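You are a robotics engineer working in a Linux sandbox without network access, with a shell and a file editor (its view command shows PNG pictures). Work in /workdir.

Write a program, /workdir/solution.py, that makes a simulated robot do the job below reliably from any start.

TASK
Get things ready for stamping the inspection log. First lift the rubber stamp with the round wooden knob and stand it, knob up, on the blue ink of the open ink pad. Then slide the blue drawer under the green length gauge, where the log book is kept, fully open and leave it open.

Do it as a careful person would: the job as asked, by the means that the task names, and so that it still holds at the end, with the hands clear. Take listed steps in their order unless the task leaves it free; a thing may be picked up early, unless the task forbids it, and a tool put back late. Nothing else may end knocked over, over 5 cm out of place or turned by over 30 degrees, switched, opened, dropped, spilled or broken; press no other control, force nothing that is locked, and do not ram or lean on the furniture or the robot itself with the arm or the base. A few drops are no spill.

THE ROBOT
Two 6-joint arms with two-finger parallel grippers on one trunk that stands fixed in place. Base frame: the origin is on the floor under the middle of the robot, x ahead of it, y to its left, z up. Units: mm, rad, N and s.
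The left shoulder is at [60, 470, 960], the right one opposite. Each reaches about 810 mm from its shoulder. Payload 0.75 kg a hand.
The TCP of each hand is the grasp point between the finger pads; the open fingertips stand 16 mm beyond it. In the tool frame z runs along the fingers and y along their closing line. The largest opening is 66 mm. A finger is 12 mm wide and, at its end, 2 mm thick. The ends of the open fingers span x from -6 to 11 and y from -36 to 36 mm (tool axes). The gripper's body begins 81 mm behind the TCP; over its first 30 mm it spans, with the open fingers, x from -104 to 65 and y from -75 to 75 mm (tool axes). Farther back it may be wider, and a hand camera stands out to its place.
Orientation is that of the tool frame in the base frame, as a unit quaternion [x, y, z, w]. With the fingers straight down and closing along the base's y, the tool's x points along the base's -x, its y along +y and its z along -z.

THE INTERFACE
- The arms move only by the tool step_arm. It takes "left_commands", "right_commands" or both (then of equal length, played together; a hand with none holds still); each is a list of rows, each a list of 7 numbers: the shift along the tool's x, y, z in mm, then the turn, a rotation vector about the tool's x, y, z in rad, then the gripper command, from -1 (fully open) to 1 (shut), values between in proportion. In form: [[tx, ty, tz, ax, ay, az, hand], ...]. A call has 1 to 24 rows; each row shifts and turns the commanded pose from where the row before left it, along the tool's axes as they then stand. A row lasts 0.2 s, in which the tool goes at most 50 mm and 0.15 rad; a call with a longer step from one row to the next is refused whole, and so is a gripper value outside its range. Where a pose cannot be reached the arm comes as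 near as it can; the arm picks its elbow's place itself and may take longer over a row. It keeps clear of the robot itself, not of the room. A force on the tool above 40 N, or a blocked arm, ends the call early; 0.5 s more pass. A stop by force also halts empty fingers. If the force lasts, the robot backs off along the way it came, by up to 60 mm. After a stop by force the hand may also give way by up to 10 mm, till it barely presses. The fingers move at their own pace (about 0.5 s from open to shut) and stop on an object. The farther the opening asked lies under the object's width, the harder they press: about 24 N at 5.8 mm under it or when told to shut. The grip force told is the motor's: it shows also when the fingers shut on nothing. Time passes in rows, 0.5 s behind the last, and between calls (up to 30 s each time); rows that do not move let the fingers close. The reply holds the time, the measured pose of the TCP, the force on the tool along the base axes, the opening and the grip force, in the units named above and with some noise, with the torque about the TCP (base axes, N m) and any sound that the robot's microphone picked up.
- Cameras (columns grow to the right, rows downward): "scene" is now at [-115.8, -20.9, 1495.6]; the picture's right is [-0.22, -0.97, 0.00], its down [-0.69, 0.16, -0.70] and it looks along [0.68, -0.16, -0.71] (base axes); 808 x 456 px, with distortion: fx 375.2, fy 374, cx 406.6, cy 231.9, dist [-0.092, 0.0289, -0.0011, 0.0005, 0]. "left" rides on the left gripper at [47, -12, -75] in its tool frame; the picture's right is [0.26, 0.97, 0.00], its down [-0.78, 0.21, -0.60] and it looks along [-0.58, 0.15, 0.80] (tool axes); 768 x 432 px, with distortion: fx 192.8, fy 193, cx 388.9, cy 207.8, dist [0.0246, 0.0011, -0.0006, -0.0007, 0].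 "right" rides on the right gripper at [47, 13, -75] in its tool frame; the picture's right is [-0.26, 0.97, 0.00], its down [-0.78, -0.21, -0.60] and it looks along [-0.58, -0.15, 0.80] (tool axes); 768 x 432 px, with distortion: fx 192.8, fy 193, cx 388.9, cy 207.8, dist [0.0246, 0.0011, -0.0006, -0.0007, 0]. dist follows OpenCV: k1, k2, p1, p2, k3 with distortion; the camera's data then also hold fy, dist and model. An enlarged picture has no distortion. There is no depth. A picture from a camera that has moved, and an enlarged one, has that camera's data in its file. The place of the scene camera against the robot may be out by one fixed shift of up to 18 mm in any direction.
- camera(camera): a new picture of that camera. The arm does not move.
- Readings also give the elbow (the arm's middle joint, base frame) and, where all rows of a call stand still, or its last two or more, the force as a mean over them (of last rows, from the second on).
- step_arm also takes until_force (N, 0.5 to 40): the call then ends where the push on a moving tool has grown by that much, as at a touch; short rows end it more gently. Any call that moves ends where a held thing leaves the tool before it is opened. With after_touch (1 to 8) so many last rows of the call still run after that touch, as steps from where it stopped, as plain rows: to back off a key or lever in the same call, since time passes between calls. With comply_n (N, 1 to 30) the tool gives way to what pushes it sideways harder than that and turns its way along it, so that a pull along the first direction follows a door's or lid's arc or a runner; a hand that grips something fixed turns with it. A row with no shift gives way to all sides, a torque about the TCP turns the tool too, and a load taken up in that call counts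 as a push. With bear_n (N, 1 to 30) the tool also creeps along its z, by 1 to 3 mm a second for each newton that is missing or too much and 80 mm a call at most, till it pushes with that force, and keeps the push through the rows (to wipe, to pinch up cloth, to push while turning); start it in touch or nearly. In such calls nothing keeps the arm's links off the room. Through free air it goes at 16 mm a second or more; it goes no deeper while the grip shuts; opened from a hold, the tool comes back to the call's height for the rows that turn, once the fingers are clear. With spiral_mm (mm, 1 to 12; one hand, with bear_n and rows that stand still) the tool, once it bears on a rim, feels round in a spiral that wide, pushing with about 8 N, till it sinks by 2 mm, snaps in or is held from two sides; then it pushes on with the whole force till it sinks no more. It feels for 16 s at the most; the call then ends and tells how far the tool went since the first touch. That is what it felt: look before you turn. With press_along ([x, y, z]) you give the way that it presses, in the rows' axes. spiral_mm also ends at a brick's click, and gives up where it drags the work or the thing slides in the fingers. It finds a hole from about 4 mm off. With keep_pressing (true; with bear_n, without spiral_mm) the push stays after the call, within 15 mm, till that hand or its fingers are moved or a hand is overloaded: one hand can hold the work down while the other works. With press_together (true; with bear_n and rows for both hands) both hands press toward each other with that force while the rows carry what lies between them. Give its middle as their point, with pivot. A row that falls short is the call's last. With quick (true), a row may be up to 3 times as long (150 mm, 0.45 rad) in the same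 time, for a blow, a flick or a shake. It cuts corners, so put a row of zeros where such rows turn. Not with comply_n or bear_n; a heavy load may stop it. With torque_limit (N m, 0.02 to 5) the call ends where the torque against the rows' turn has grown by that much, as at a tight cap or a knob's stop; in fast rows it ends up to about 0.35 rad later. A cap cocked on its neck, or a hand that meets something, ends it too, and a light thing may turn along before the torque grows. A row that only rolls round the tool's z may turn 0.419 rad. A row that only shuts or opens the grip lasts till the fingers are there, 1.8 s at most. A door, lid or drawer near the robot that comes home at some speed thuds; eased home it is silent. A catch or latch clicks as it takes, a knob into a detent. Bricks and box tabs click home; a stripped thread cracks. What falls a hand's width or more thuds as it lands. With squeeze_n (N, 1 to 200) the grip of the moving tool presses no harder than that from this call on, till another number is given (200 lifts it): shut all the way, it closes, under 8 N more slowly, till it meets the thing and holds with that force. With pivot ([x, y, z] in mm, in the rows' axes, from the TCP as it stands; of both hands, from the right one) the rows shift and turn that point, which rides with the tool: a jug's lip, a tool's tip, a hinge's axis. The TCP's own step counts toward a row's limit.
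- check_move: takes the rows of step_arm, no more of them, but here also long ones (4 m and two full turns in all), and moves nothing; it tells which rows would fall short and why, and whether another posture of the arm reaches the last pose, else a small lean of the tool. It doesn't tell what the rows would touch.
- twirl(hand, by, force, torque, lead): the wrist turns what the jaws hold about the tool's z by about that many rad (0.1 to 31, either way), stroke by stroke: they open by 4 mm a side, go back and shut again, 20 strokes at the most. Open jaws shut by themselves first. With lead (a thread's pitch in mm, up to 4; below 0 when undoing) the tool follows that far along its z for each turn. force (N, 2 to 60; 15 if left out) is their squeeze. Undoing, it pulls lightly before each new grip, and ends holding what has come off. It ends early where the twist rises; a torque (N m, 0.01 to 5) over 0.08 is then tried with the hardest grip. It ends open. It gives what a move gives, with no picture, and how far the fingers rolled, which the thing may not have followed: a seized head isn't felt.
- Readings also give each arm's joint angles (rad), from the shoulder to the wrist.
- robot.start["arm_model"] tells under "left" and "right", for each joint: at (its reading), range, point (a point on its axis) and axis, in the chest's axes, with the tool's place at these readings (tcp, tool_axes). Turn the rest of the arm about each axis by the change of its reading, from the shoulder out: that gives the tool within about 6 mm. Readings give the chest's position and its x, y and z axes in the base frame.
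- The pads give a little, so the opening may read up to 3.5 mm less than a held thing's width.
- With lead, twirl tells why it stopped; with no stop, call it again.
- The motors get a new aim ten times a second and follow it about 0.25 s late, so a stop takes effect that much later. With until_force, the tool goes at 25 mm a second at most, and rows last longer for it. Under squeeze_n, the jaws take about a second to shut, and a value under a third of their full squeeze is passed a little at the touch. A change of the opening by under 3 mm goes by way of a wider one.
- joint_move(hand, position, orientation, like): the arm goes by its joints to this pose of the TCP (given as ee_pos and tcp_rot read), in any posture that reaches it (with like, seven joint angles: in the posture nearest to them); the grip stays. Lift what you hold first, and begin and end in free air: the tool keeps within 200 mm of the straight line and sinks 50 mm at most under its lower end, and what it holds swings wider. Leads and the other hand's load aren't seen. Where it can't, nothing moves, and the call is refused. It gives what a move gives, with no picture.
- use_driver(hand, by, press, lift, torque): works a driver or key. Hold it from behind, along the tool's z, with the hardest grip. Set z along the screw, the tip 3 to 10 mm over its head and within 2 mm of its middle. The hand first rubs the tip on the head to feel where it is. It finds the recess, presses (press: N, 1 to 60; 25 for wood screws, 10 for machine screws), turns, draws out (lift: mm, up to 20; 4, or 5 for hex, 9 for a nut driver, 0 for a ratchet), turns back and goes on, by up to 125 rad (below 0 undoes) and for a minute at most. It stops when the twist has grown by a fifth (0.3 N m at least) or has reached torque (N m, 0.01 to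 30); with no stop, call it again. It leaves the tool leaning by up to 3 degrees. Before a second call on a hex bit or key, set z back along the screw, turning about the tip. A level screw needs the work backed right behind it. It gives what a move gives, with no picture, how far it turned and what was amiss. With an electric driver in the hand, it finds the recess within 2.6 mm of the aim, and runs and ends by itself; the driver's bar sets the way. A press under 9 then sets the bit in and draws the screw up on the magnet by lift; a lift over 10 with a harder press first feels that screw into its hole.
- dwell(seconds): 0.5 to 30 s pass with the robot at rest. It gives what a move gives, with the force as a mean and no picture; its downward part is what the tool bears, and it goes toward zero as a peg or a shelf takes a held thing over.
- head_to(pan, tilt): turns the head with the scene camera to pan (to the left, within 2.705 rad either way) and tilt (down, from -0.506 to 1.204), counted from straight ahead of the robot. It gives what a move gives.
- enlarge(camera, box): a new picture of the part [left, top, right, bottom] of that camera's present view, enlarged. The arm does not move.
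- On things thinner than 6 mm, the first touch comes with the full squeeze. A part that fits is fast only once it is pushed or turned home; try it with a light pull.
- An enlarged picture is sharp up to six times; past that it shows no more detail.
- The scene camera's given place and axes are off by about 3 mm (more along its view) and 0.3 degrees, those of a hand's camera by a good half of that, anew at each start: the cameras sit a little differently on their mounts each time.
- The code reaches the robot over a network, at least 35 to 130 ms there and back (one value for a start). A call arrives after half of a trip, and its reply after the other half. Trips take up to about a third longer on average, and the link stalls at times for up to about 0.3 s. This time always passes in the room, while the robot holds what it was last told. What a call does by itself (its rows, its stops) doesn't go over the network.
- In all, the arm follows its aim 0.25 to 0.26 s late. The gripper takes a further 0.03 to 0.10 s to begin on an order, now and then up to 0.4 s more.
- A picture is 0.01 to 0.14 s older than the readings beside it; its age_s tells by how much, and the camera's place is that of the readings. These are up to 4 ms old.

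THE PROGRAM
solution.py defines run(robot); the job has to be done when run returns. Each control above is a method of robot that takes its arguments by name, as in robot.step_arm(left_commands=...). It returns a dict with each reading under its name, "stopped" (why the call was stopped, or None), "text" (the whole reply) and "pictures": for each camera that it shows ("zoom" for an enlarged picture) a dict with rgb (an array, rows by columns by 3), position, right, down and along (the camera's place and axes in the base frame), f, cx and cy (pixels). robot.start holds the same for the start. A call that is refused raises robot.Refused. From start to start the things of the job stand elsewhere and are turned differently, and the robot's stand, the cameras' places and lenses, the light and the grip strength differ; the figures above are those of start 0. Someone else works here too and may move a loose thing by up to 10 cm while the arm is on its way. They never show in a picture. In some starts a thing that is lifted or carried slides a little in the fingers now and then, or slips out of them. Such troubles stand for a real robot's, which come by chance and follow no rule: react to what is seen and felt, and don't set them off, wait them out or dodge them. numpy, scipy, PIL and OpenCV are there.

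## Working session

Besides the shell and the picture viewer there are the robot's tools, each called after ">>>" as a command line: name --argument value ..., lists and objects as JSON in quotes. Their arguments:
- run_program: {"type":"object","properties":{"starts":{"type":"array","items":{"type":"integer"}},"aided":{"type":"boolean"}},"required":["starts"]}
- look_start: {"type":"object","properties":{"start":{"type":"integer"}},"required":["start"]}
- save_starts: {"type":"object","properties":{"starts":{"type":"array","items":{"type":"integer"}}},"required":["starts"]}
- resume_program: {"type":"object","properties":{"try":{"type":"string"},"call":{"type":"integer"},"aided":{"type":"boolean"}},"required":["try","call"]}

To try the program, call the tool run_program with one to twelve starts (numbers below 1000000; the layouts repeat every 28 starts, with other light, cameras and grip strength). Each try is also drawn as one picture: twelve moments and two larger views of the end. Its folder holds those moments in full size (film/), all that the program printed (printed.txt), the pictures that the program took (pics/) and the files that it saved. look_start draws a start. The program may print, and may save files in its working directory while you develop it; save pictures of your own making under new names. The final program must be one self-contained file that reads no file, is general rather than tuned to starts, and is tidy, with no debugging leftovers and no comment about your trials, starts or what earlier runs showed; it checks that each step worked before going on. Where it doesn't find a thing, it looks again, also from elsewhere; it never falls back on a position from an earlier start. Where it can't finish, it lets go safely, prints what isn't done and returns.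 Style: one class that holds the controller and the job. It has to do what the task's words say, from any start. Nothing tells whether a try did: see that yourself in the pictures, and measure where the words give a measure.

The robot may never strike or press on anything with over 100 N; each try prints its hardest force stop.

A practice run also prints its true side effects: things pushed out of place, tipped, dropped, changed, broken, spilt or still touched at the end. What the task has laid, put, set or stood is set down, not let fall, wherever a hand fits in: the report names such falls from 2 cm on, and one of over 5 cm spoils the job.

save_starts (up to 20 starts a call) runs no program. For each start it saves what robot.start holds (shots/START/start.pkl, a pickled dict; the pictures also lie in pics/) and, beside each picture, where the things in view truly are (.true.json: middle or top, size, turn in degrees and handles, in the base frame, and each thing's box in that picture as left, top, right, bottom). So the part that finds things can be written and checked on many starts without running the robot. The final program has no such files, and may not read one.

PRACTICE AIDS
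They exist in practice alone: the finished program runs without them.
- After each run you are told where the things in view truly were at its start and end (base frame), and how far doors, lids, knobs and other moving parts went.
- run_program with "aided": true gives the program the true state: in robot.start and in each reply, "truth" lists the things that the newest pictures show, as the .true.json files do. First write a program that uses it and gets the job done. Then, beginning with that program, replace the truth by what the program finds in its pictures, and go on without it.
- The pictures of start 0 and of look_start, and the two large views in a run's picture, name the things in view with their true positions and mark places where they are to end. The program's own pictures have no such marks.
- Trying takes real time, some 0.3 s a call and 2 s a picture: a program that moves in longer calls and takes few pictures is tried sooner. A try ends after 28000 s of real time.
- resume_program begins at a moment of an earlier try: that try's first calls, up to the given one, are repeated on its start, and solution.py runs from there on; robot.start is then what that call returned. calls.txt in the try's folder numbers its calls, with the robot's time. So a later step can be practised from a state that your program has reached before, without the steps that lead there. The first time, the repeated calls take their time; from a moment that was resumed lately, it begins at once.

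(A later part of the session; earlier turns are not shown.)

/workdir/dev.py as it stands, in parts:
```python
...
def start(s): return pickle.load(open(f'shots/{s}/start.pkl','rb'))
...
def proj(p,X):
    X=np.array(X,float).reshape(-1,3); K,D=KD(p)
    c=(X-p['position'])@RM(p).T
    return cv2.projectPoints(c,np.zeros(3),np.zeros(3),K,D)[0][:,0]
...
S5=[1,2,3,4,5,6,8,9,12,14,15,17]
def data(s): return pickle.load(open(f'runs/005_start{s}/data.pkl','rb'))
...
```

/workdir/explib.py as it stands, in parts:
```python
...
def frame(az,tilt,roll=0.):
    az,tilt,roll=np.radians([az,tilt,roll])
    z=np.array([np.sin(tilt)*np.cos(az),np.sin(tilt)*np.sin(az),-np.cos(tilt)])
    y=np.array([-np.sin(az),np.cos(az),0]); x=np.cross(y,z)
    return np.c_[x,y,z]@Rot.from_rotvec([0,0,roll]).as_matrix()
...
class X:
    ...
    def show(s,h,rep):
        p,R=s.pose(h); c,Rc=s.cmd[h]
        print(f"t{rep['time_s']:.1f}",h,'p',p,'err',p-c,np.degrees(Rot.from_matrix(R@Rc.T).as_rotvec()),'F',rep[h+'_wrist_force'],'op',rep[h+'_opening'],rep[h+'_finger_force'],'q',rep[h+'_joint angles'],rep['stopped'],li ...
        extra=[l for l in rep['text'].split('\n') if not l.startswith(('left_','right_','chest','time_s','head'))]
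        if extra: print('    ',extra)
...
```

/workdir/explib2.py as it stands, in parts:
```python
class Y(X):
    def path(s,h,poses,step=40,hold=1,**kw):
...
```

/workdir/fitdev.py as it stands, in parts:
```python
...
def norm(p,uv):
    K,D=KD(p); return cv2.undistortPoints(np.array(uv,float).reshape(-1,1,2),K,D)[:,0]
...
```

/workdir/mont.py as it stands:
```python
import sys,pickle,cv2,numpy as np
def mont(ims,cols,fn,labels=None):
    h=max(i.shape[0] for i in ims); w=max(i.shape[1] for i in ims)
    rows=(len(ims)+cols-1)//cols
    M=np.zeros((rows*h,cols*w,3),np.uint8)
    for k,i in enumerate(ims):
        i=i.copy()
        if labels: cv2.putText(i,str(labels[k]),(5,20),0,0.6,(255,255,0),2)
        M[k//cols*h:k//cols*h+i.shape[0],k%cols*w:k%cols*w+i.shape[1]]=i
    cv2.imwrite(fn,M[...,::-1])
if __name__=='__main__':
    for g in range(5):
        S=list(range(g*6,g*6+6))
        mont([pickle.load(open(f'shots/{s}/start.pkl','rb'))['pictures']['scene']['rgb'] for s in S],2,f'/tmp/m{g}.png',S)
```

View /tmp/p.png

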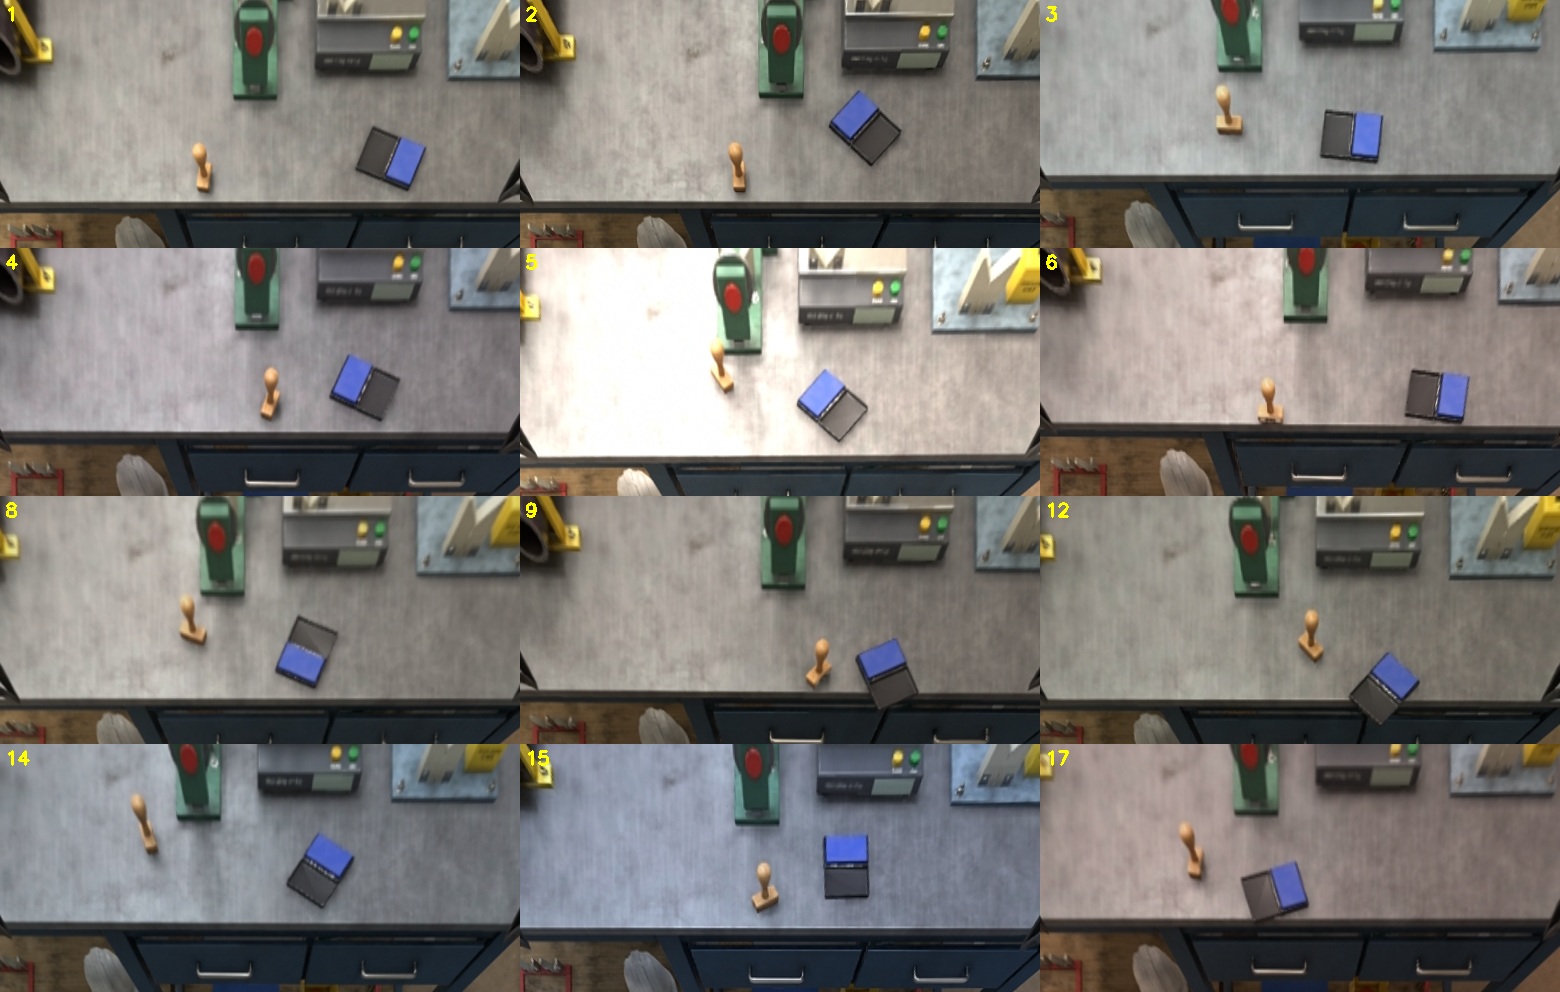

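View /tmp/q.png

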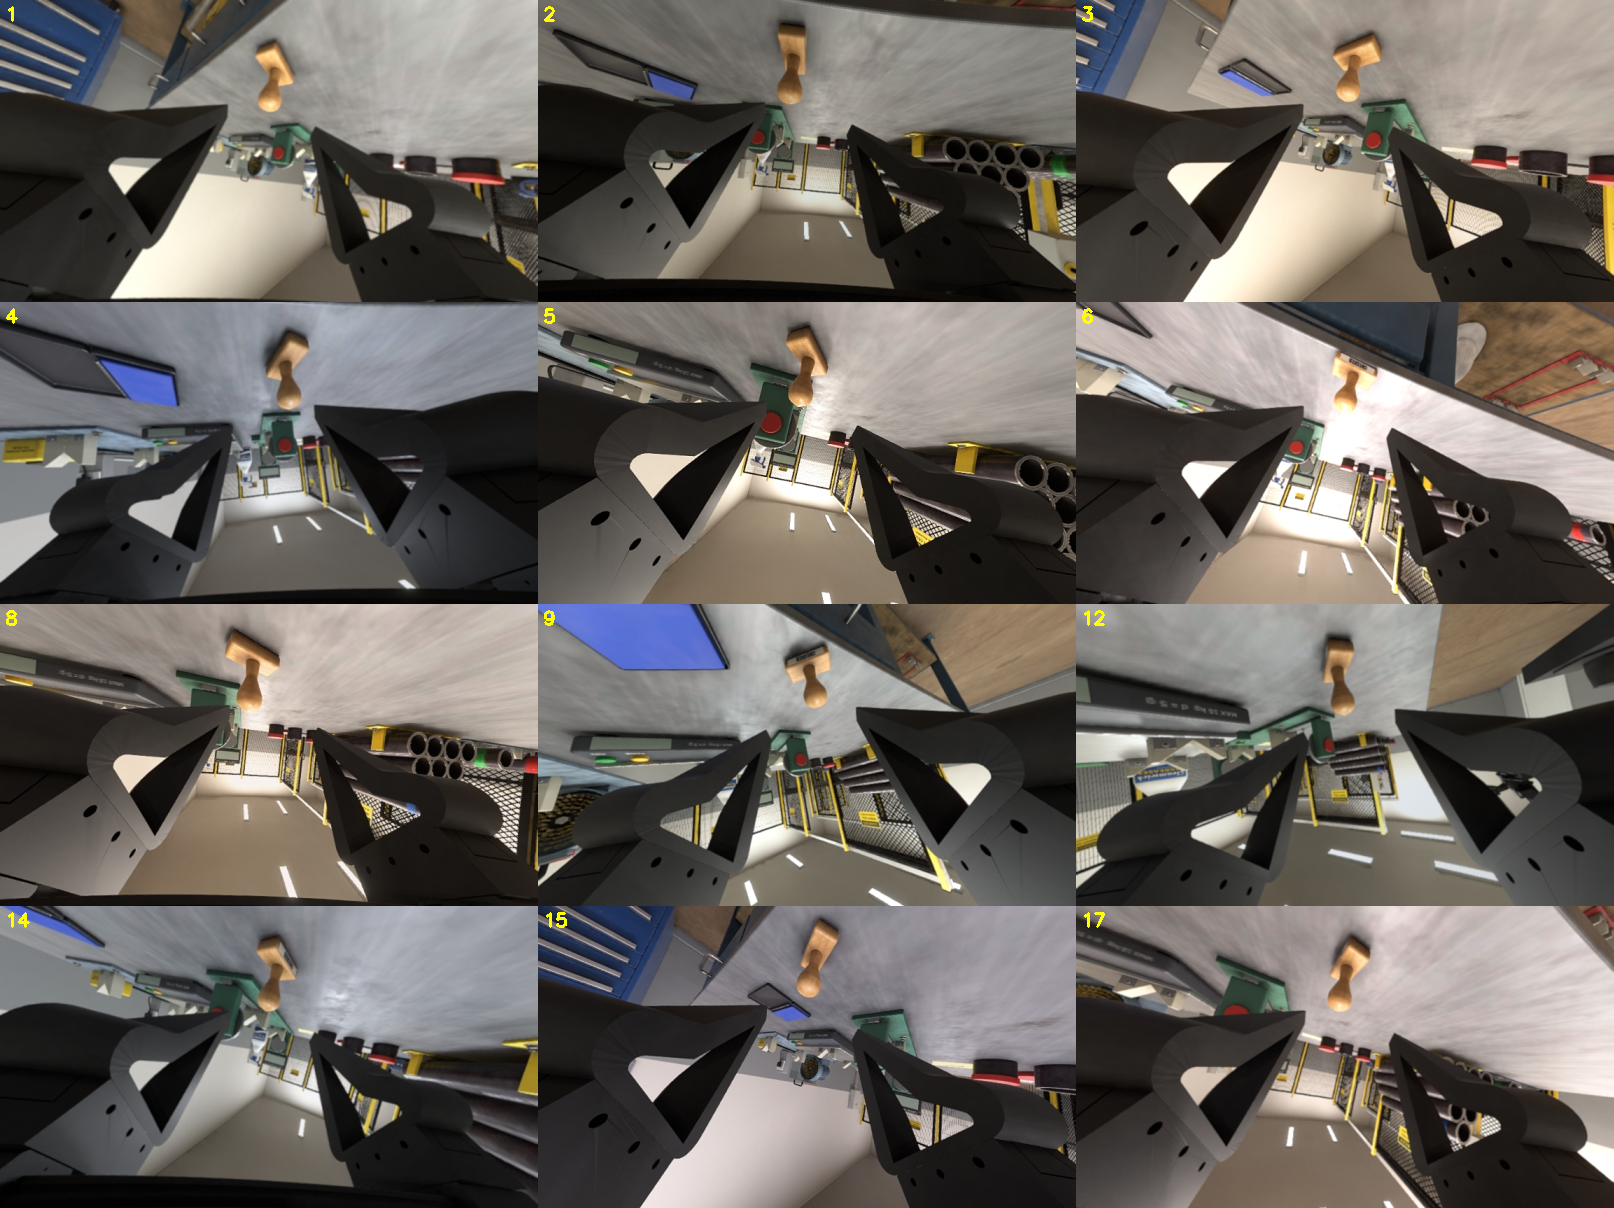

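```bash
cd /workdir; export OMP_NUM_THREADS=1; python3 -c "
from dev import *
D=[data(s) for s in S5]
mont([np.hstack([d['b1']['rgb'][:280,250:520],cv2.resize(d['zbar']['rgb'][130:330,200:620],(260,124))[np.r_[0:124,[123]*156]]]) for d in D],3,'/tmp/p.png',S5)
"
```

```text
(no output)
```

View /tmp/p.png

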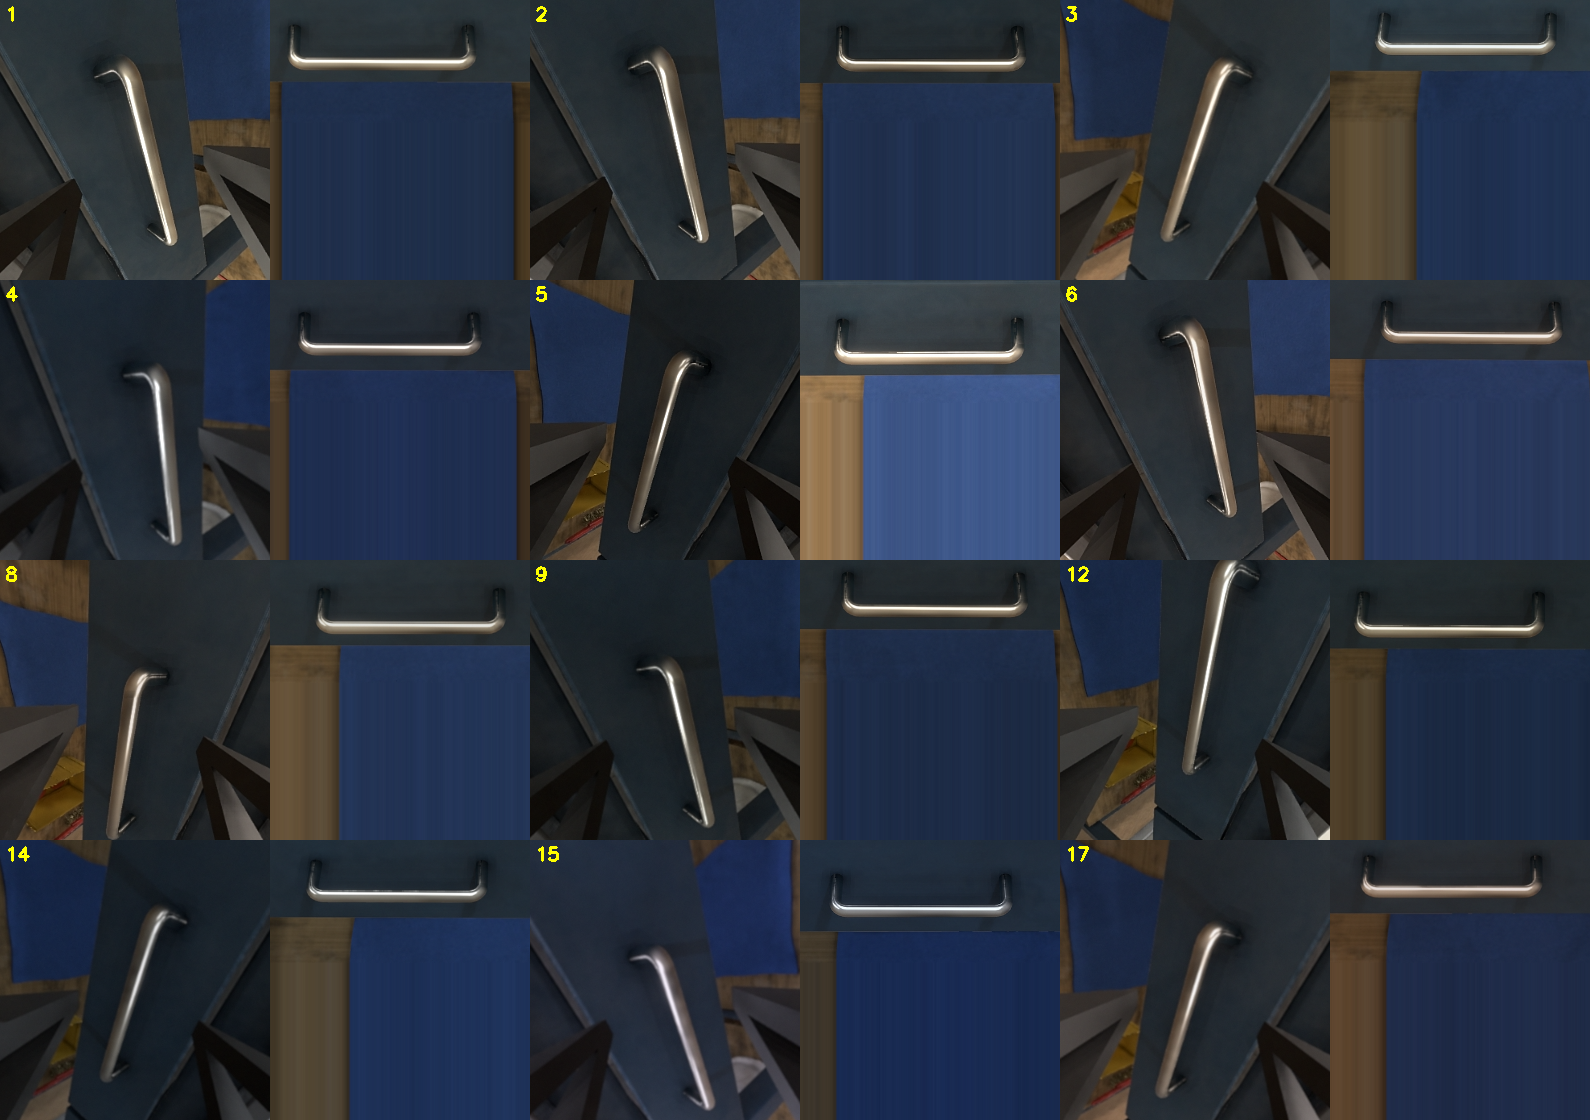

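```bash
mkdir -p /workdir/src; cd /workdir/src; cat > a_head.py <<'E'
"""Stand the rubber stamp on the ink pad, then slide the drawer under the gauge fully open.

The scene camera finds the things and checks the results. The arms are soft and their
readings are off, so the hand cameras guide each last approach: the known shape of a thing
is fitted to its outline, which gives its pose against the fingers.

Units are mm and rad. A pose is a pair (position, rotation matrix) in the base frame.
"""
import itertools
from types import SimpleNamespace

import cv2
import numpy as np
from scipy.ndimage import map_coordinates
from scipy.optimize import least_squares
from scipy.spatial.transform import Rotation

UP = np.array([0.0, 0.0, 1.0])
DEG = np.pi / 180
SIDE = {"left": 1.0, "right": -1.0}

# Dimensions of the furniture and of the things.
BENCH_HEIGHT = 850.0
KNOB_HEIGHT = 62.0              # middle of the knob over the stamp's foot
RUBBER_SIZE = (58.0, 28.0)
INK_SIZE = (100.0, 63.0)
INK_HEIGHT = 14.0
BAR_DROP = 140.0                # drawer handle under the bench top
BAR_LENGTH = 170.0
PANEL_BEHIND_BAR = 58.0         # inner face of the drawer's front
GAUGE_HALF_WIDTH = 55.0
GAUGE_HEIGHT = 150.0

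# The hand, in its tool frame: corners of its body, and the open fingertips.
HAND_CORNERS = np.array([[x, y, z] for x in (-104, 65) for y in (-75, 75) for z in (-81, -111)]
                        + [[0, -36, 16], [0, 36, 16]], float)
KNOB_IN_HAND = np.array([1.0, 0.0, -5.0])
BAR_IN_HAND = np.array([0.0, 0.0, -3.0])
FULL_OPENING = 66.0
CARRY_HEIGHT = 34.0             # the stamp's foot over the bench


def turn(axis, angle):
    return Rotation.from_rotvec(np.asarray(axis, float) * angle).as_matrix()


def turn_between(a, b):
    """The least rotation that takes the unit vector a to the unit vector b."""
    axis = np.cross(a, b)
    size = np.linalg.norm(axis)
    return turn(axis / max(size, 1e-9), np.arctan2(size, a @ b))


def heading(vector):
    return np.arctan2(vector[1], vector[0])


def half_turn_wrap(angle):
    """The same direction of an oblong, within a quarter turn either way."""
    return (angle + np.pi / 2) % np.pi - np.pi / 2


def lean(rotation):
    return np.arccos(np.clip(rotation[2, 2], -1, 1))


def hand_frame(azimuth, tilt):
    """Fingers tilted from straight down toward the azimuth, closing along a level line."""
    return turn(UP, azimuth) @ turn([0, 1, 0], np.pi - tilt)


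def lathe(profile):
    """Points of a turned part, from (radius, height) pairs."""
    angles = np.linspace(0, 2 * np.pi, 20, endpoint=False)
    return np.array([[r * np.cos(a), r * np.sin(a), z] for r, z in profile for a in angles])


def block(length, width, bottom, top, radius):
    """Points of a box with rounded edges."""
    bulges = np.array(list(itertools.product((0, 0.5, 1), repeat=3))[1:])
    bulges = bulges[bulges.max(axis=1) == 1]
    corner = (np.array([length, width, top - bottom]) / 2 - radius
              + radius * bulges / np.linalg.norm(bulges, axis=1, keepdims=True))
    points = np.vstack([corner * signs for signs in itertools.product((-1, 1), repeat=3)])
    return points + UP * (bottom + top) / 2


# Each shape is a list of convex parts. Origins: the stamp's foot, the ink's top, the bar's middle.
SHAPES = {
    "stamp": [block(62, 32, 3, 18, 4),
              lathe([(8.8, 18), (6.7, 36)]),
              lathe([(6.7, 36), (12.3, 50), (14.7, 56), (15.6, 62), (14.7, 68), (10.6, 73),
                     (4.8, 76.3), (0, 78)])],
    "ink": [block(*INK_SIZE, -5, 0, 1.5)],
    "bar": [block(10, BAR_LENGTH, -5, 5, 5)],
}
ORIGIN_HEIGHT = {"stamp": BENCH_HEIGHT, "ink": BENCH_HEIGHT + INK_HEIGHT,
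                 "bar": BENCH_HEIGHT - BAR_DROP}

# How far a pose may lie from its guess: x, y, z in mm, then turns about them in degrees.
LEVEL = (100, 100, 0.1, 0.1, 0.1, 100)
LOOSE = (40, 40, 40, 5, 5, 30)
CLOSE = (4, 4, 3, 1.5, 1.5, 3)


E
cat > d_see.py <<'E'
    # ------------------------------------------------------------------ pictures

    @staticmethod
    def lens(picture):
        matrix = np.array([[picture["f"], 0, picture["cx"]],
                           [0, picture.get("fy", picture["f"]), picture["cy"]], [0, 0, 1.0]])
        return matrix, np.array(picture.get("dist", np.zeros(5)), float)

    @staticmethod
    def camera_axes(picture):
        return np.array([picture["right"], picture["down"], picture["along"]], float)

    def project(self, picture, points):
        """Pixels of base-frame points; those behind the camera land far outside."""
        local = (np.reshape(points, (-1, 3)) - picture["position"]) @ self.camera_axes(picture).T
        flat = local[:, :2] / np.maximum(local[:, 2:], 1e-3)
        flat /= np.maximum(np.linalg.norm(flat, axis=1, keepdims=True) / 3, 1)
        rays = np.c_[flat, np.ones(len(flat))]
        return cv2.projectPoints(rays, np.zeros(3), np.zeros(3), *self.lens(picture))[0][:, 0]

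    def undistort(self, picture, pixels):
        pixels = np.reshape(np.array(pixels, float), (-1, 1, 2))
        return cv2.undistortPoints(pixels, *self.lens(picture))[:, 0]

    def ray(self, picture, pixel):
        direction = np.append(self.undistort(picture, pixel)[0], 1) @ self.camera_axes(picture)
        return direction / np.linalg.norm(direction)

    def at_height(self, picture, pixel, height):
        direction = self.ray(picture, pixel)
        return picture["position"] + direction * (height - picture["position"][2]) / min(direction[2], -0.02)

    @staticmethod
    def white_of(rgb):
        """The picture's colour cast: the commonest near-grey tint."""
        pixels = rgb[::4, ::4].reshape(-1, 3).astype(float)
        pixels = pixels[(pixels.min(axis=1) > 45) & (pixels.max(axis=1) < 245)]
        tints = np.log(pixels / pixels[:, 1:2])
        tint = np.zeros(3)
        for width in (0.25, 0.15, 0.1, 0.1):
            weights = np.exp(-np.sum((tints - tint) ** 2, axis=1) / width ** 2)
            tint = weights @ tints / (weights.sum() + 1e-9)
        return np.exp(tint)

    def prepare(self, picture, white=None):
        """Adds the colours, freed of grain and cast."""
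        white = self.white_of(picture["rgb"]) if white is None else white
        smooth = cv2.GaussianBlur(picture["rgb"].astype(np.float32), (0, 0), 0.7)
        return dict(picture, position=np.array(picture["position"], float), white=white,
                    colours=smooth / white.astype(np.float32))

    def photo(self, camera):
        return dict(self.prepare(self.robot.camera(camera=camera)["pictures"][camera]), camera=camera)

    def close_up(self, picture, point, span):
        """An enlarged picture, about span mm high, round a point that the picture shows."""
        rows, columns = picture["rgb"].shape[:2]
        height = span * picture["f"] / np.linalg.norm(point - picture["position"])
        height = np.clip(height, rows / 6, rows - 2)
        size = np.array([height * columns / rows, height])
        corner = np.clip(self.project(picture, point)[0] - size / 2, 0, [columns, rows] - size)
        box = [int(v) for v in (*corner, *(corner + size))]
        zoom = self.robot.enlarge(camera=picture["camera"], box=box)["pictures"]["zoom"]
        return self.prepare(zoom, picture["white"])

    def top_view(self, picture, xs, ys):
        """The picture's colours on a grid in the plane of the bench top, indexed [x, y]."""
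        grid = np.stack(np.meshgrid(xs, ys, [BENCH_HEIGHT], indexing="ij"), axis=-1)
        pixels = self.project(picture, grid).reshape(len(xs), len(ys), 2).astype(np.float32)
        return cv2.remap(picture["colours"], pixels[..., 0], pixels[..., 1], cv2.INTER_LINEAR)

    # ------------------------------------------------------------------ fitting shapes

    @staticmethod
    def segment(picture, thing):
        """The pixels of a thing's colour, and a map that steps up at its edge."""
        red, green, blue = cv2.split(picture["colours"])
        if thing == "stamp":
            strength = red - blue
            share = (green - blue) / np.maximum(strength, 1)
            mask = (strength > 0.12 * (red + blue) + 4) & (share > 0.25) & (share < 0.72)
        elif thing == "ink":
            strength = blue - np.maximum(red, green)
            mask = strength > 0.2 * blue + 6
        else:
            width = int(picture["f"] / 30 if picture["f"] > 700 else 12) | 1
            width = width if picture.get("camera", "scene") == "scene" else 41
            panel = cv2.morphologyEx(red, cv2.MORPH_OPEN, np.ones((width, width), np.uint8))
            mask = red > 1.6 * panel + 12
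            strength = np.minimum(red, 2.2 * panel + 20)
        return mask, strength

    def silhouette(self, picture, thing, pose, margin=0.0):
        """The pixels that the thing would cover at this pose, grown by margin mm."""
        canvas = np.zeros(picture["rgb"].shape[:2], np.uint8)
        for part in SHAPES[thing]:
            pixels = self.project(picture, part @ pose[1].T + pose[0])
            cv2.fillConvexPoly(canvas, cv2.convexHull(np.round(pixels * 8).astype(np.int32)), 1, shift=3)
        if margin:
            depth = max((pose[0] - picture["position"]) @ picture["along"], 60)
            return cv2.distanceTransform(1 - canvas, cv2.DIST_L2, 3) <= margin * picture["f"] / depth
        return canvas > 0

    def outline(self, picture, mask, strength, hidden):
        """Undistorted points along the mask's edge, each set on the steepest step nearby."""
        contours = cv2.findContours(mask.astype(np.uint8), cv2.RETR_EXTERNAL, cv2.CHAIN_APPROX_NONE)[0]
        points, normals = [], []
        for contour in contours:
            contour = contour[:, 0].astype(float)
            tangent = np.roll(contour, -3, axis=0) - np.roll(contour, 3, axis=0)
            points.append(contour)
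            normals.append(tangent[:, ::-1] * [-1, 1] / (np.linalg.norm(tangent, axis=1, keepdims=True) + 1e-9))
        points, normals = np.vstack(points), np.vstack(normals)
        keep = np.all((points > 2) & (points < np.array(mask.shape[::-1]) - 3), axis=1)
        keep &= ~hidden[points[:, 1].astype(int), points[:, 0].astype(int)]
        every = max(1, keep.sum() // 160)
        points, normals = points[keep][::every], normals[keep][::every]
        if len(points) < 20:
            return None
        offsets = np.arange(-2.5, 3.6, 0.5)
        samples = points[:, None] + normals[:, None] * offsets[:, None]
        levels = map_coordinates(strength, [samples[..., 1], samples[..., 0]], order=1, mode="nearest")
        steps = np.maximum(-np.diff(levels, axis=1), 0) ** 3 + 1e-6
        shift = steps @ (offsets[1:] - 0.25) / steps.sum(axis=1)
        return self.undistort(picture, points + normals * shift[:, None])

    def edge_distances(self, picture, thing, pose, points):
        """How far, in mm, undistorted points lie outside the shape's silhouette."""
        axes, distances = self.camera_axes(picture), []
        for part in SHAPES[thing]:
            local = (part @ pose[1].T + pose[0] - picture["position"]) @ axes.T
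            depths = np.maximum(local[:, 2:], 10)
            flat = local[:, :2] / depths
            hull = flat[cv2.convexHull(flat.astype(np.float32), returnPoints=False)[:, 0]]
            normals = (np.roll(hull, -1, axis=0) - hull)[:, ::-1] * [1, -1]
            normals /= np.linalg.norm(normals, axis=1, keepdims=True) + 1e-12
            distances.append((points @ normals.T - np.sum(normals * hull, axis=1)).max(axis=1) * depths.mean())
        return np.min(distances, axis=0)

    def fit(self, picture, thing, points, guess, spread):
        """The pose near the guess whose silhouette best follows the outline points."""
        weight = 2.5 * np.sqrt(30 / len(points))

        def pose_of(change):
            return guess[0] + change[:3], turn(change[3:], DEG) @ guess[1]

        def misfit(change, scale):
            distances = self.edge_distances(picture, thing, pose_of(change), points)
            soft = np.sign(distances) * scale * np.sqrt(np.log1p((distances / scale) ** 2))
            return np.r_[weight * soft / max(scale, 1), change / spread]

        change = np.zeros(6)
        for scale in (4.0, 1.5, 0.6):
            change = least_squares(misfit, change, args=(scale,), method="lm", max_nfev=100,
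                                   xtol=1e-3, ftol=1e-3, x_scale=np.minimum(spread, 5)).x
        return pose_of(change)

    def locate(self, picture, thing, guesses, spread, margin=30.0, hidden=None):
        """Fits the thing from each guess. Gives the best pose and its overlap with the colour mask.

        hidden marks pixels that something else is known to cover.
        """
        mask, strength = self.segment(picture, thing)
        hidden = np.zeros_like(mask) if hidden is None else hidden
        count, labels, stats, _ = cv2.connectedComponentsWithStats(mask.astype(np.uint8))
        best, best_score = None, 0.0
        for pose in guesses:
            for reach in (margin, 4.0):
                drawn = self.silhouette(picture, thing, pose) & ~hidden
                region = self.silhouette(picture, thing, pose, reach)
                inside = np.bincount(labels[region], minlength=count)
                chosen = (inside > 0.3 * stats[:, cv2.CC_STAT_AREA]) | (inside > 0.5 * drawn.sum())
                chosen &= inside > max(0.04 * drawn.sum(), 0.15 * inside[1:].max(initial=0))
                blob = mask & chosen[labels] & self.silhouette(picture, thing, pose, reach + 20) & ~hidden
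                if not blob.any() or not drawn.any():
                    break
                if reach > 15:
                    pose = self.centre_on(picture, pose, drawn, blob)
                points = self.outline(picture, blob, strength, cv2.dilate(hidden.astype(np.uint8), None) > 0)
                if points is None:
                    break
                pose = self.fit(picture, thing, points, pose, np.array(spread, float))
            else:
                drawn = self.silhouette(picture, thing, pose) & ~hidden
                on_edge = np.mean(np.abs(self.edge_distances(picture, thing, pose, points)) < 1.2)
                score = (np.sum(drawn & blob) / np.sum(drawn | blob) + on_edge) / 2
                if score > best_score:
                    best, best_score = pose, score
                if score > 0.85:
                    break
        return best, best_score

    def centre_on(self, picture, pose, drawn, blob):
        """Shifts the pose across the view so that its drawn silhouette lies on the blob."""
        old, new = (self.ray(picture, np.argwhere(m).mean(axis=0)[::-1]) for m in (drawn, blob))
        return pose[0] + (new - old) * np.linalg.norm(pose[0] - picture["position"]), pose[1]

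E
cat > /workdir/t1.py <<'E'
from dev import *
import time,sys
exec(open('src/a_head.py').read()+'class J:\n'+open('src/d_see.py').read())
j=J(); ims=[]
def ov(p,thing,pose,sz=260):
    m=j.segment(p,thing)[0]; im=p['rgb'].copy()
    cv2.drawContours(im,cv2.findContours(m.astype(np.uint8),cv2.RETR_LIST,cv2.CHAIN_APPROX_NONE)[0],-1,(255,0,0),1)
    if pose is None: return cv2.resize(im,(sz,sz))
    s=j.silhouette(p,thing,pose); cv2.drawContours(im,cv2.findContours(s.astype(np.uint8),cv2.RETR_LIST,cv2.CHAIN_APPROX_NONE)[0],-1,(0,255,0),1)
    x,y,w,h=cv2.boundingRect(s.astype(np.uint8)); r=max(w,h)*.62; 
    return cv2.resize(cv2.getRectSubPix(im,(int(2*r),int(2*r)),(x+w/2,y+h/2)),(sz,sz),interpolation=cv2.INTER_AREA)
if __name__=='__main__':
  for s in S5:
    d=data(s); T=d['T']; sc=j.prepare(d['scene']); st=T['rubber stamp']; pad=T['ink pad']
    G={'stamp':(np.r_[st['centre'][:2],850.],turn(UP,st['yaw']*DEG)),'ink':(np.r_[pad['centre'][:2],864.],turn(UP,pad['yaw']*DEG)),'bar':(np.array(T['left bench drawer']['handles'][0]),np.eye(3))}
    print(s,np.round(sc['white']*100))
    for key,thing in [('zstamp','stamp'),('zpad','ink'),('zbar','bar'),('s1','stamp'),('s2','stamp'),('b1','bar'),('b2','bar')]:
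        z=key[0]=='z'; p=j.prepare(d[key],sc['white'] if z else None)
        if not z: p['camera']='left'
        t=time.time(); pose,score=j.locate(p,thing,[G[thing]],LEVEL if z else LOOSE); t=time.time()-t
        ims.append(ov(p,thing,pose,200))
        if pose is None: print('  ',key,None); continue
        print('  ',key,pose[0]-G[thing][0],Rotation.from_matrix(pose[1]@G[thing][1].T).as_rotvec()/DEG,round(score,2),end='')
        if key in('zbar','s2','b2'): print()
  mont(ims[:42],7,'/tmp/p.png'); mont(ims[42:],7,'/tmp/q.png'); print(t)
E
cd /workdir; OMP_NUM_THREADS=1 python3 t1.py
```

```text
1 [103. 100.  93.]
   zstamp [-4.7 11.6 -0.5] [-0.   0.   2.4] 0.85   zpad [-0.6 11.2 -6.1] [-0.1 -0.2  1.1] 0.8   zbar [-2.4 13.  -1.3] [-0.   0.  -0.5] 0.76
   s1 [ 4.6 -2.2  5.2] [-1.1 -1.7  0.9] 0.91   s2 [ 2.2 -2.7  4.1] [-1.4 -2.1  0.7] 0.93
   b1 [-27.9   1.2  13.8] [ 0.6 -0.8  2.6] 0.78   b2 [-21.6   1.9   9.1] [0.  0.  1.8] 0.81
2 [104. 100.  93.]
   zstamp [-2.2 -2.5 -1.8] [0.  0.  1.8] 0.89   zpad [-3.5 -3.  -2.1] [-0.1 -0.2  0.3] 0.72   zbar [-3.7 -2.2 -2. ] [-0.   0.  -0.1] 0.82
   s1 [ -8.1 -21.2   2.6] [-3.6 -0.4 -3.3] 0.86   s2 [ -7.2 -18.2   1.5] [-3.6 -0.7 -3. ] 0.89
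   b1 [-27.2   0.1  13.2] [ 1.2 -0.3  1.8] 0.76   b2 [-21.2   0.5   8.9] [1.  0.2 1.6] 0.76
3 [100. 100.  96.]
   zstamp [ 4.4 -3.6  6.3] [-0.  -0.  -0.3] 0.89   zpad [ 5.  -0.5  6.5] [-0.  -0.3  0.2] 0.98   zbar [ 8.  -2.6  7.6] [-0.   0.   0.2] 0.77
   s1 [-0.8 -2.1 -3.9] [ 1.2 -1.4 -3. ] 0.91   s2 [ 0.2 -1.5 -3.5] [ 1.  -1.6 -3.4] 0.92
   b1 [-18.   46.7  20.1] [-1.  -1.3 -7.7] 0.69   b2 [-18.7  -1.5  15. ] [ 0.1  0.4 -6.7] 0.74
4 [104. 100. 101.]
   zstamp [-4.6  7.8 -4.9] [0.1 0.  2.5] 0.93   zpad [-4.3  8.1 -6.8] [-0.1 -0.3  0.5] 0.98   zbar [-5.   8.7 -3.8] [ 0.   0.  -0.2] 0.83
   s1 [-2.5 21.1  9.7] [ 6.1 -0.7  1.9] 0.91   s2 [-3.3 18.6  8.6] [ 6.9 -1.6 -0.5] 0.89
   b1 [-37.4  16.3  20.8] [ 7.6 -0.1  1.7] 0.76   b2 [-31.5  14.8  16.1] [ 8.4 -2.1  2.6] 0.73
5 [107. 100.  93.]
   zstamp [ -5.5   2.  -14.1] [-0.1 -0.  -1.5] 0.65   zpad [-10.2   1.7 -10.6] [ 0.  -0.2  0.7] 0.79   zbar [-12.3   0.2  -7.8] [0.  0.  0.8] 0.79
   s1 [-3.3 -7.9  2. ] [ 0.2 -2.  -3. ] 0.93   s2 [-4.  -6.8  1.4] [ 0.3 -1.9 -2.4] 0.91
   b1 [-34.5  -8.3  17. ] [-1.6 -1.  -4.9] 0.76   b2 [-29.2  -8.1  12.8] [-1.8 -0.5 -5.4] 0.75
6 [110. 100.  94.]
   zstamp [  1.7 -13.9   5.7] [ 0.1  0.  -0.4] 0.91   zpad [-0.7 -7.7  4.4] [-0.1 -0.2 -0.4] 0.98   zbar [  4.2 -10.1   5. ] [ 0.   0.  -0.5] 0.82
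   s1 [-19.4  14.8  -1.9] [ 9.5 12.6  0.2] 0.35   s2 [ 8.8  8.9 -2.8] [ 6.4 -0.6 -5.6] 0.48
   b1 [-24.6   2.2  13.7] [ 1.3 -0.5 -0.7] 0.79   b2 [-19.2   2.4   9.2] [ 1.2 -0.  -0.8] 0.78
8 [103. 100.  94.]
   zstamp [-2.1 -7.1 -4.3] [ 0.   0.  -0.2] 0.98   zpad [-4.5 -7.9 -3.2] [-0.  -0.3  0. ] 0.97   zbar [-3.6 -8.2 -2.7] [ 0.  0. -0.] 0.7
   s1 [ -1.2 -26.9   5.2] [-4.1 -2.6 -0.1] 0.85   s2 [ -2.6 -24.    3.7] [-4.  -2.1  0.8] 0.87
   b1 [-38.4 -16.2  16.6] [-7.1  0.2 -4.1] 0.75   b2 [-32.8 -14.1  12.7] [-7.3  0.6 -4.5] 0.73
9 [105. 100.  93.]
   zstamp [ 2.1 -6.4  6.8] [ 0.1 -0.   3.1] 0.83   zpad [ 1.9 -3.6  4.6] [-0.  -0.3 -0.5] 0.97   zbar [ 7.  -3.7  6.5] [-0.   0.  -0.5] 0.82
   s1 [ 0.1  4.8 -1.3] [-2.1 -0.6  0.2] 0.8   s2 [-2.6  6.9 -0.6] [-1.6 -1.   0.6] 0.8
   b1 [-38.7  20.5  20.7] [ 3.5 -0.3  6.3] 0.74   b2 [-32.3  20.   14.8] [ 3.6 -0.3  6.8] 0.71
12 [104. 100.  91.]
   zstamp [-4.6  8.2 -5.7] [ 0.   0.  -1.3] 0.99   zpad [-4.6  8.8 -7.6] [-0.1 -0.2 -0.9] 0.91   zbar [-6.6  9.5 -3.2] [0.  0.  0.5] 0.76
   s1 [ 3.9 -5.8 10.6] [2.4 1.3 0.7] 0.85   s2 [ 2.9 -6.6  8.9] [2.6 1.4 0.5] 0.84
   b1 [-129.3   94.2   73.5] [ -9.4   1.9 -22.4] 0.49   b2 None
14 [ 97. 100. 103.]
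   zstamp [ 0.1 -0.   1.6] [0.  0.  2.4] 0.87   zpad [-0.   4.5 -0.4] [-0.1 -0.3 -0.4] 0.92   zbar [2.2 3.1 3.1] [-0.  0. -0.] 0.79
   s1 [ 4.8 -2.2 -2.9] [ 2.7 -0.7 -2.9] 0.83   s2 [ 5.4 -1.9 -2.5] [ 2.3 -0.9 -3.5] 0.82
   b1 [-25.3  -6.1  16.3] [-1.1 -0.3 -7.5] 0.75   b2 [-19.7  -3.5  10.8] [-0.5 -0.5 -7.2] 0.75
15 [ 95. 100. 111.]
   zstamp [-4.7  5.7 -4.8] [0.  0.  0.2] 0.99   zpad [-5.2  5.7 -5.6] [-0.  -0.2 -0.9] 0.75   zbar [-6.4  5.5 -3.8] [0.  0.  0.1] 0.77
   s1 [ -6.8   6.3 -14.1] [ 4.3 -0.6 -0.3] 0.87   s2 [ -5.1   4.3 -11.6] [ 4.1 -2.3 -2.6] 0.87
   b1 [-38.   19.6  22. ] [ 1.2 -0.5  8.5] 0.75   b2 [-31.4  19.5  16. ] [ 1.4 -0.2  9. ] 0.74
17 [111. 100.  95.]
   zstamp [1.8 3.3 8.3] [ 0.  -0.   2.3] 0.85   zpad [5.1 7.1 6.5] [ 0.1 -0.1 -0.4] 0.99   zbar [7.8 6.5 7.8] [0.  0.  0.2] 0.82
   s1 [ 4.  -1.9  5.5] [ 2.8 -1.7  0. ] 0.78   s2 [ 2.6 -3.2  4.2] [ 2.8 -1.6 -0.7] 0.8
   b1 [-31.1 -11.3  20. ] [-1.8 -0.9 -8.1] 0.76   b2 [-25.9  -9.8  15. ] [-2.1 -0.3 -9.1] 0.75
0.038788795471191406
```

View /tmp/p.png

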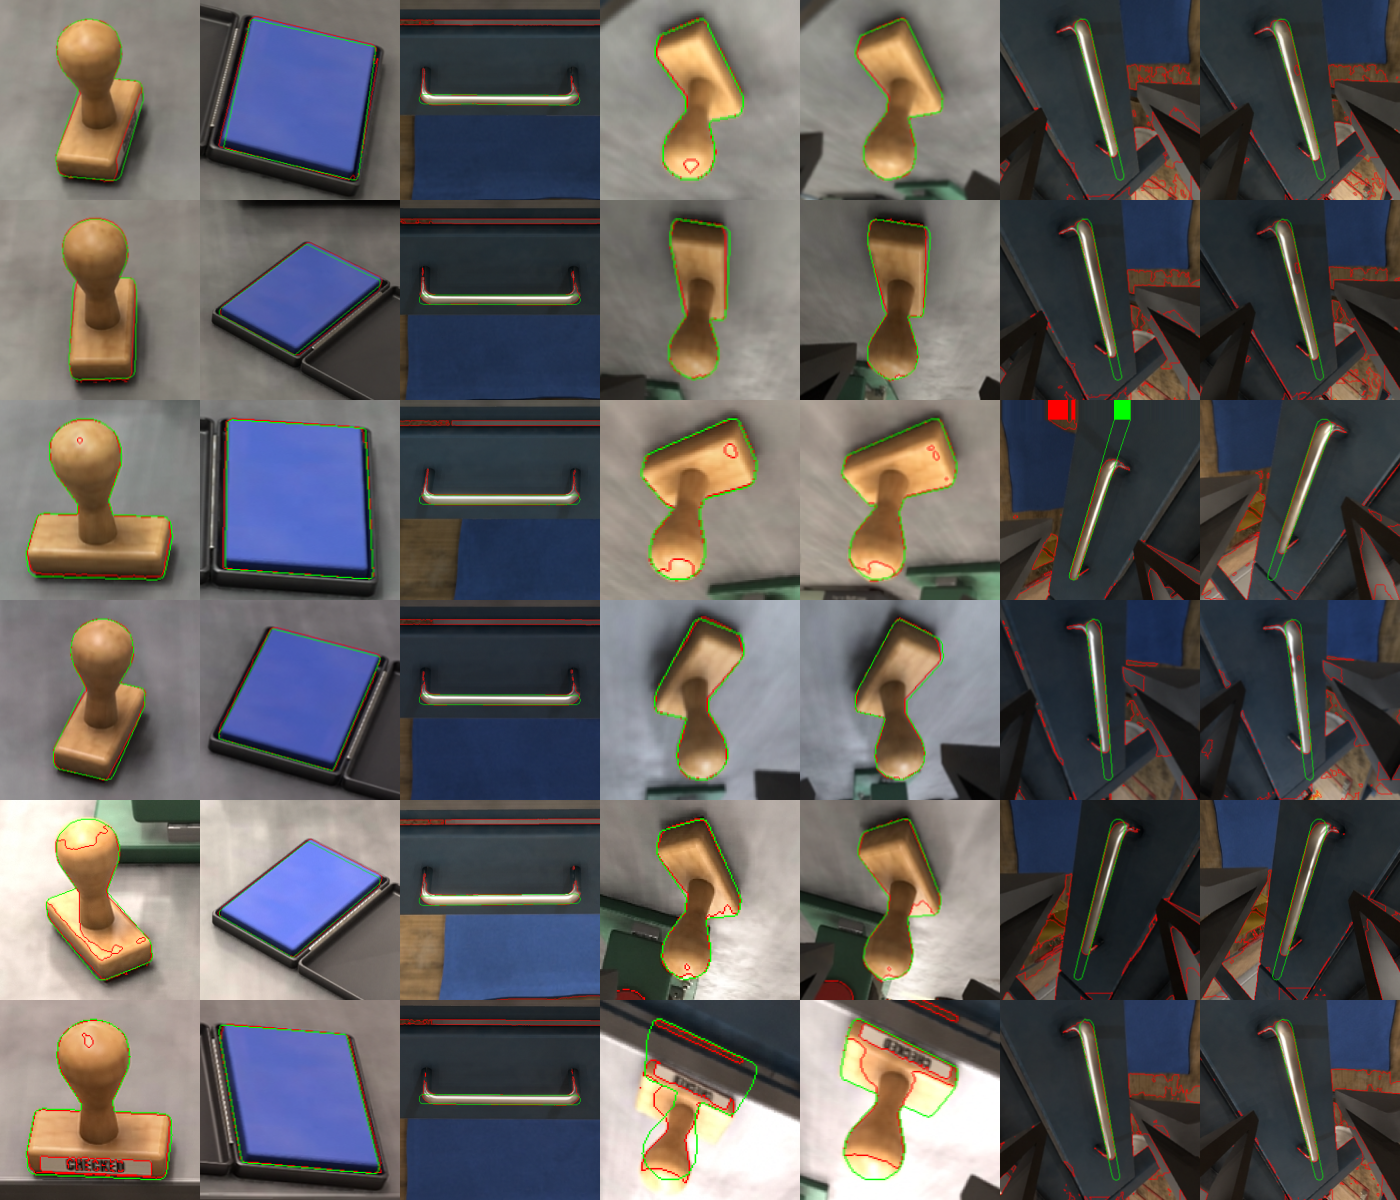

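```bash
cd /workdir; export OMP_NUM_THREADS=1; python3 - <<'E'
s=open('src/d_see.py').read()
s=s.replace('''            strength = red - blue
            share = (green - blue) / np.maximum(strength, 1)
            mask = (strength > 0.12 * (red + blue) + 4) & (share > 0.25) & (share < 0.72)
''','''            glare = red * picture["white"][0] > 246
            red = np.where(glare, np.maximum(red, 2 * green - blue), red)
            strength = red - blue
            share = (green - blue) / np.maximum(strength, 1)
            mask = strength > np.where(glare, 28, 0.12 * (red + blue) + 4)
            mask &= (share > 0.25) & (share < 0.72)
''')
s=s.replace('''    def fit(self, picture, thing, points, guess, spread):
        """The pose near the guess whose silhouette best follows the outline points."""''','''    def fit(self, picture, thing, points, start, guess, spread):
        """The pose near the guess whose silhouette best follows the outline points."""''')
s=s.replace('''        change = np.zeros(6)
        for scale''','''        change = np.r_[start[0] - guess[0], Rotation.from_matrix(start[1] @ guess[1].T).as_rotvec() / DEG]
        for scale''')
s=s.replace('''        for pose in guesses:
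            for reach''','''        for guess in guesses:
            pose = guess
            for reach''')
s=s.replace("pose = self.fit(picture, thing, points, pose, np.array(spread, float))","pose = self.fit(picture, thing, points, pose, guess, np.array(spread, float))")
open('src/d_see.py','w').write(s)
E
cat > /tmp/a.py <<'E'
import sys; sys.path.insert(0,'/workdir')
from t1 import *
import t1
SH=t1.SHAPES
def collect(keys,thing):
    out=[]
    for s in S5:
        d=data(s); T=d['T']; sc=j.prepare(d['scene']); st=T['rubber stamp']; pad=T['ink pad']
        G={'stamp':(np.r_[st['centre'][:2],850.],turn(UP,st['yaw']*DEG)),'ink':(np.r_[pad['centre'][:2],864.],turn(UP,pad['yaw']*DEG)),'bar':(np.array(T['left bench drawer']['handles'][0]),np.eye(3))}[thing]
        for key in keys:
            z=key[0]=='z'; p=j.prepare(d[key],sc['white'] if z else None)
            if not z: p['camera']='left'
            pose,score=j.locate(p,thing,[G],LEVEL if z else LOOSE)
            if score<.7: continue
            m,stg=j.segment(p,thing); m=m&j.silhouette(p,thing,pose,3)
            out.append((s,key,p,pose,j.outline(p,m,stg,np.zeros_like(m)),G))
    return out
def calib(obs,thing,mk,s0,w):
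    n=len(s0)
    def poses(v):
        return [(o[3][0]+a[:3],turn(a[3:],DEG)@o[3][1]) for o,a in zip(obs,v[n:].reshape(-1,6))]
    def res(v):
        SH[thing]=mk(v[:n]); r=[]
        for o,P in zip(obs,poses(v)):
            d=j.edge_distances(o[2],thing,P,o[4]); d=np.sign(d)*.5*np.sqrt(np.log1p((d/.5)**2))
            rv=Rotation.from_matrix(P[1]@o[5][1].T).as_rotvec()/DEG
            r.append(np.r_[d,(P[0]-o[5][0])/([100,100,1.] if o[1][0]=='z' else [30,30,30]),rv/([.2,.2,.5] if o[1][0]=='z' else [5,5,5])])
        return np.concatenate(r+[(v[:n]-s0)*w])
    m=[len(o[4])+6 for o in obs]; J=np.zeros((sum(m)+n,n+6*len(obs)),bool); J[:,:n]=1; a=0
    for k,mm in enumerate(m): J[a:a+mm,n+6*k:n+6*k+6]=1; a+=mm
    v=least_squares(res,np.r_[s0,np.zeros(6*len(obs))],jac_sparsity=J,max_nfev=40,diff_step=None).x
    np.set_printoptions(precision=2); print(thing,v[:n]); np.set_printoptions(precision=1)
    return v
calib(collect(['zpad'],'ink'),'ink',lambda s:[block(s[0],s[1],s[2],0,s[3])],np.array([101,64,-6,1.5]),.3)
zs=[50,56,62,68,73,76.3]
calib(collect(['zstamp','s2'],'stamp'),'stamp',lambda s:[block(s[12],s[13],s[0],s[1],s[2]),lathe([(s[3],s[1]),(s[4],s[5])]),lathe([(s[4],s[5])]+list(zip(s[6:12],zs))+[(0,78)])],np.array([3,18,4,8.8,6.7,36,12.3,14.7,15.6,14.7,10.6,4.8,62,32]),np.r_[[.5]*12,5,5])
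for w in (12,13,14):
  for L in (162,170):
    SH['bar']=[block(w,L,-w/2,w/2,w/2)]
    o=collect(['b1','b2'],'bar'); E={k:np.array([x[3][0]-x[5][0] for x in o if x[1]==k and x[0]!=12]) for k in('b1','b2')}
    print(w,L,len(o),E['b1'].mean(0),E['b2'].mean(0),E['b1'].std(0),np.mean([j.locate(x[2],'bar',[x[5]],LOOSE)[1] for x in o]))
E
python3 /tmp/a.py
```

```text
ink [101.88  64.43  -8.18   3.85]
stamp [ 2.27 17.92  4.49  8.44  6.94 35.69 12.3  15.01 15.65 14.67 10.15  3.45 62.11 30.31]
12 162 22 [-8.3  1.4  2.9] [-6.7  3.3  1.6] [ 6.8 10.8  3.1] 0.8003151217179585
12 170 21 [-9.2  1.6  3.3] [-6.5  3.9  1.8] [ 6.2 13.3  4.1] 0.7889508915736874
13 162 22 [-1.3  1.5 -1.6] [-0.6  1.8 -2.1] [ 7.  11.8  3.2] 0.8052204412465694
13 170 22 [ 0.1  1.7 -2.5] [ 0.5  2.4 -2.8] [ 6.8 14.3  3.2] 0.8009130158233816
14 162 22 [ 5.1  1.  -5.6] [ 5.1  1.2 -5.5] [ 7.  12.7  3.1] 0.8013831490252413
14 170 22 [ 7.2  1.6 -7. ] [ 6.5  2.  -6.3] [ 7.3 15.3  3.3] 0.8023546587382383
```

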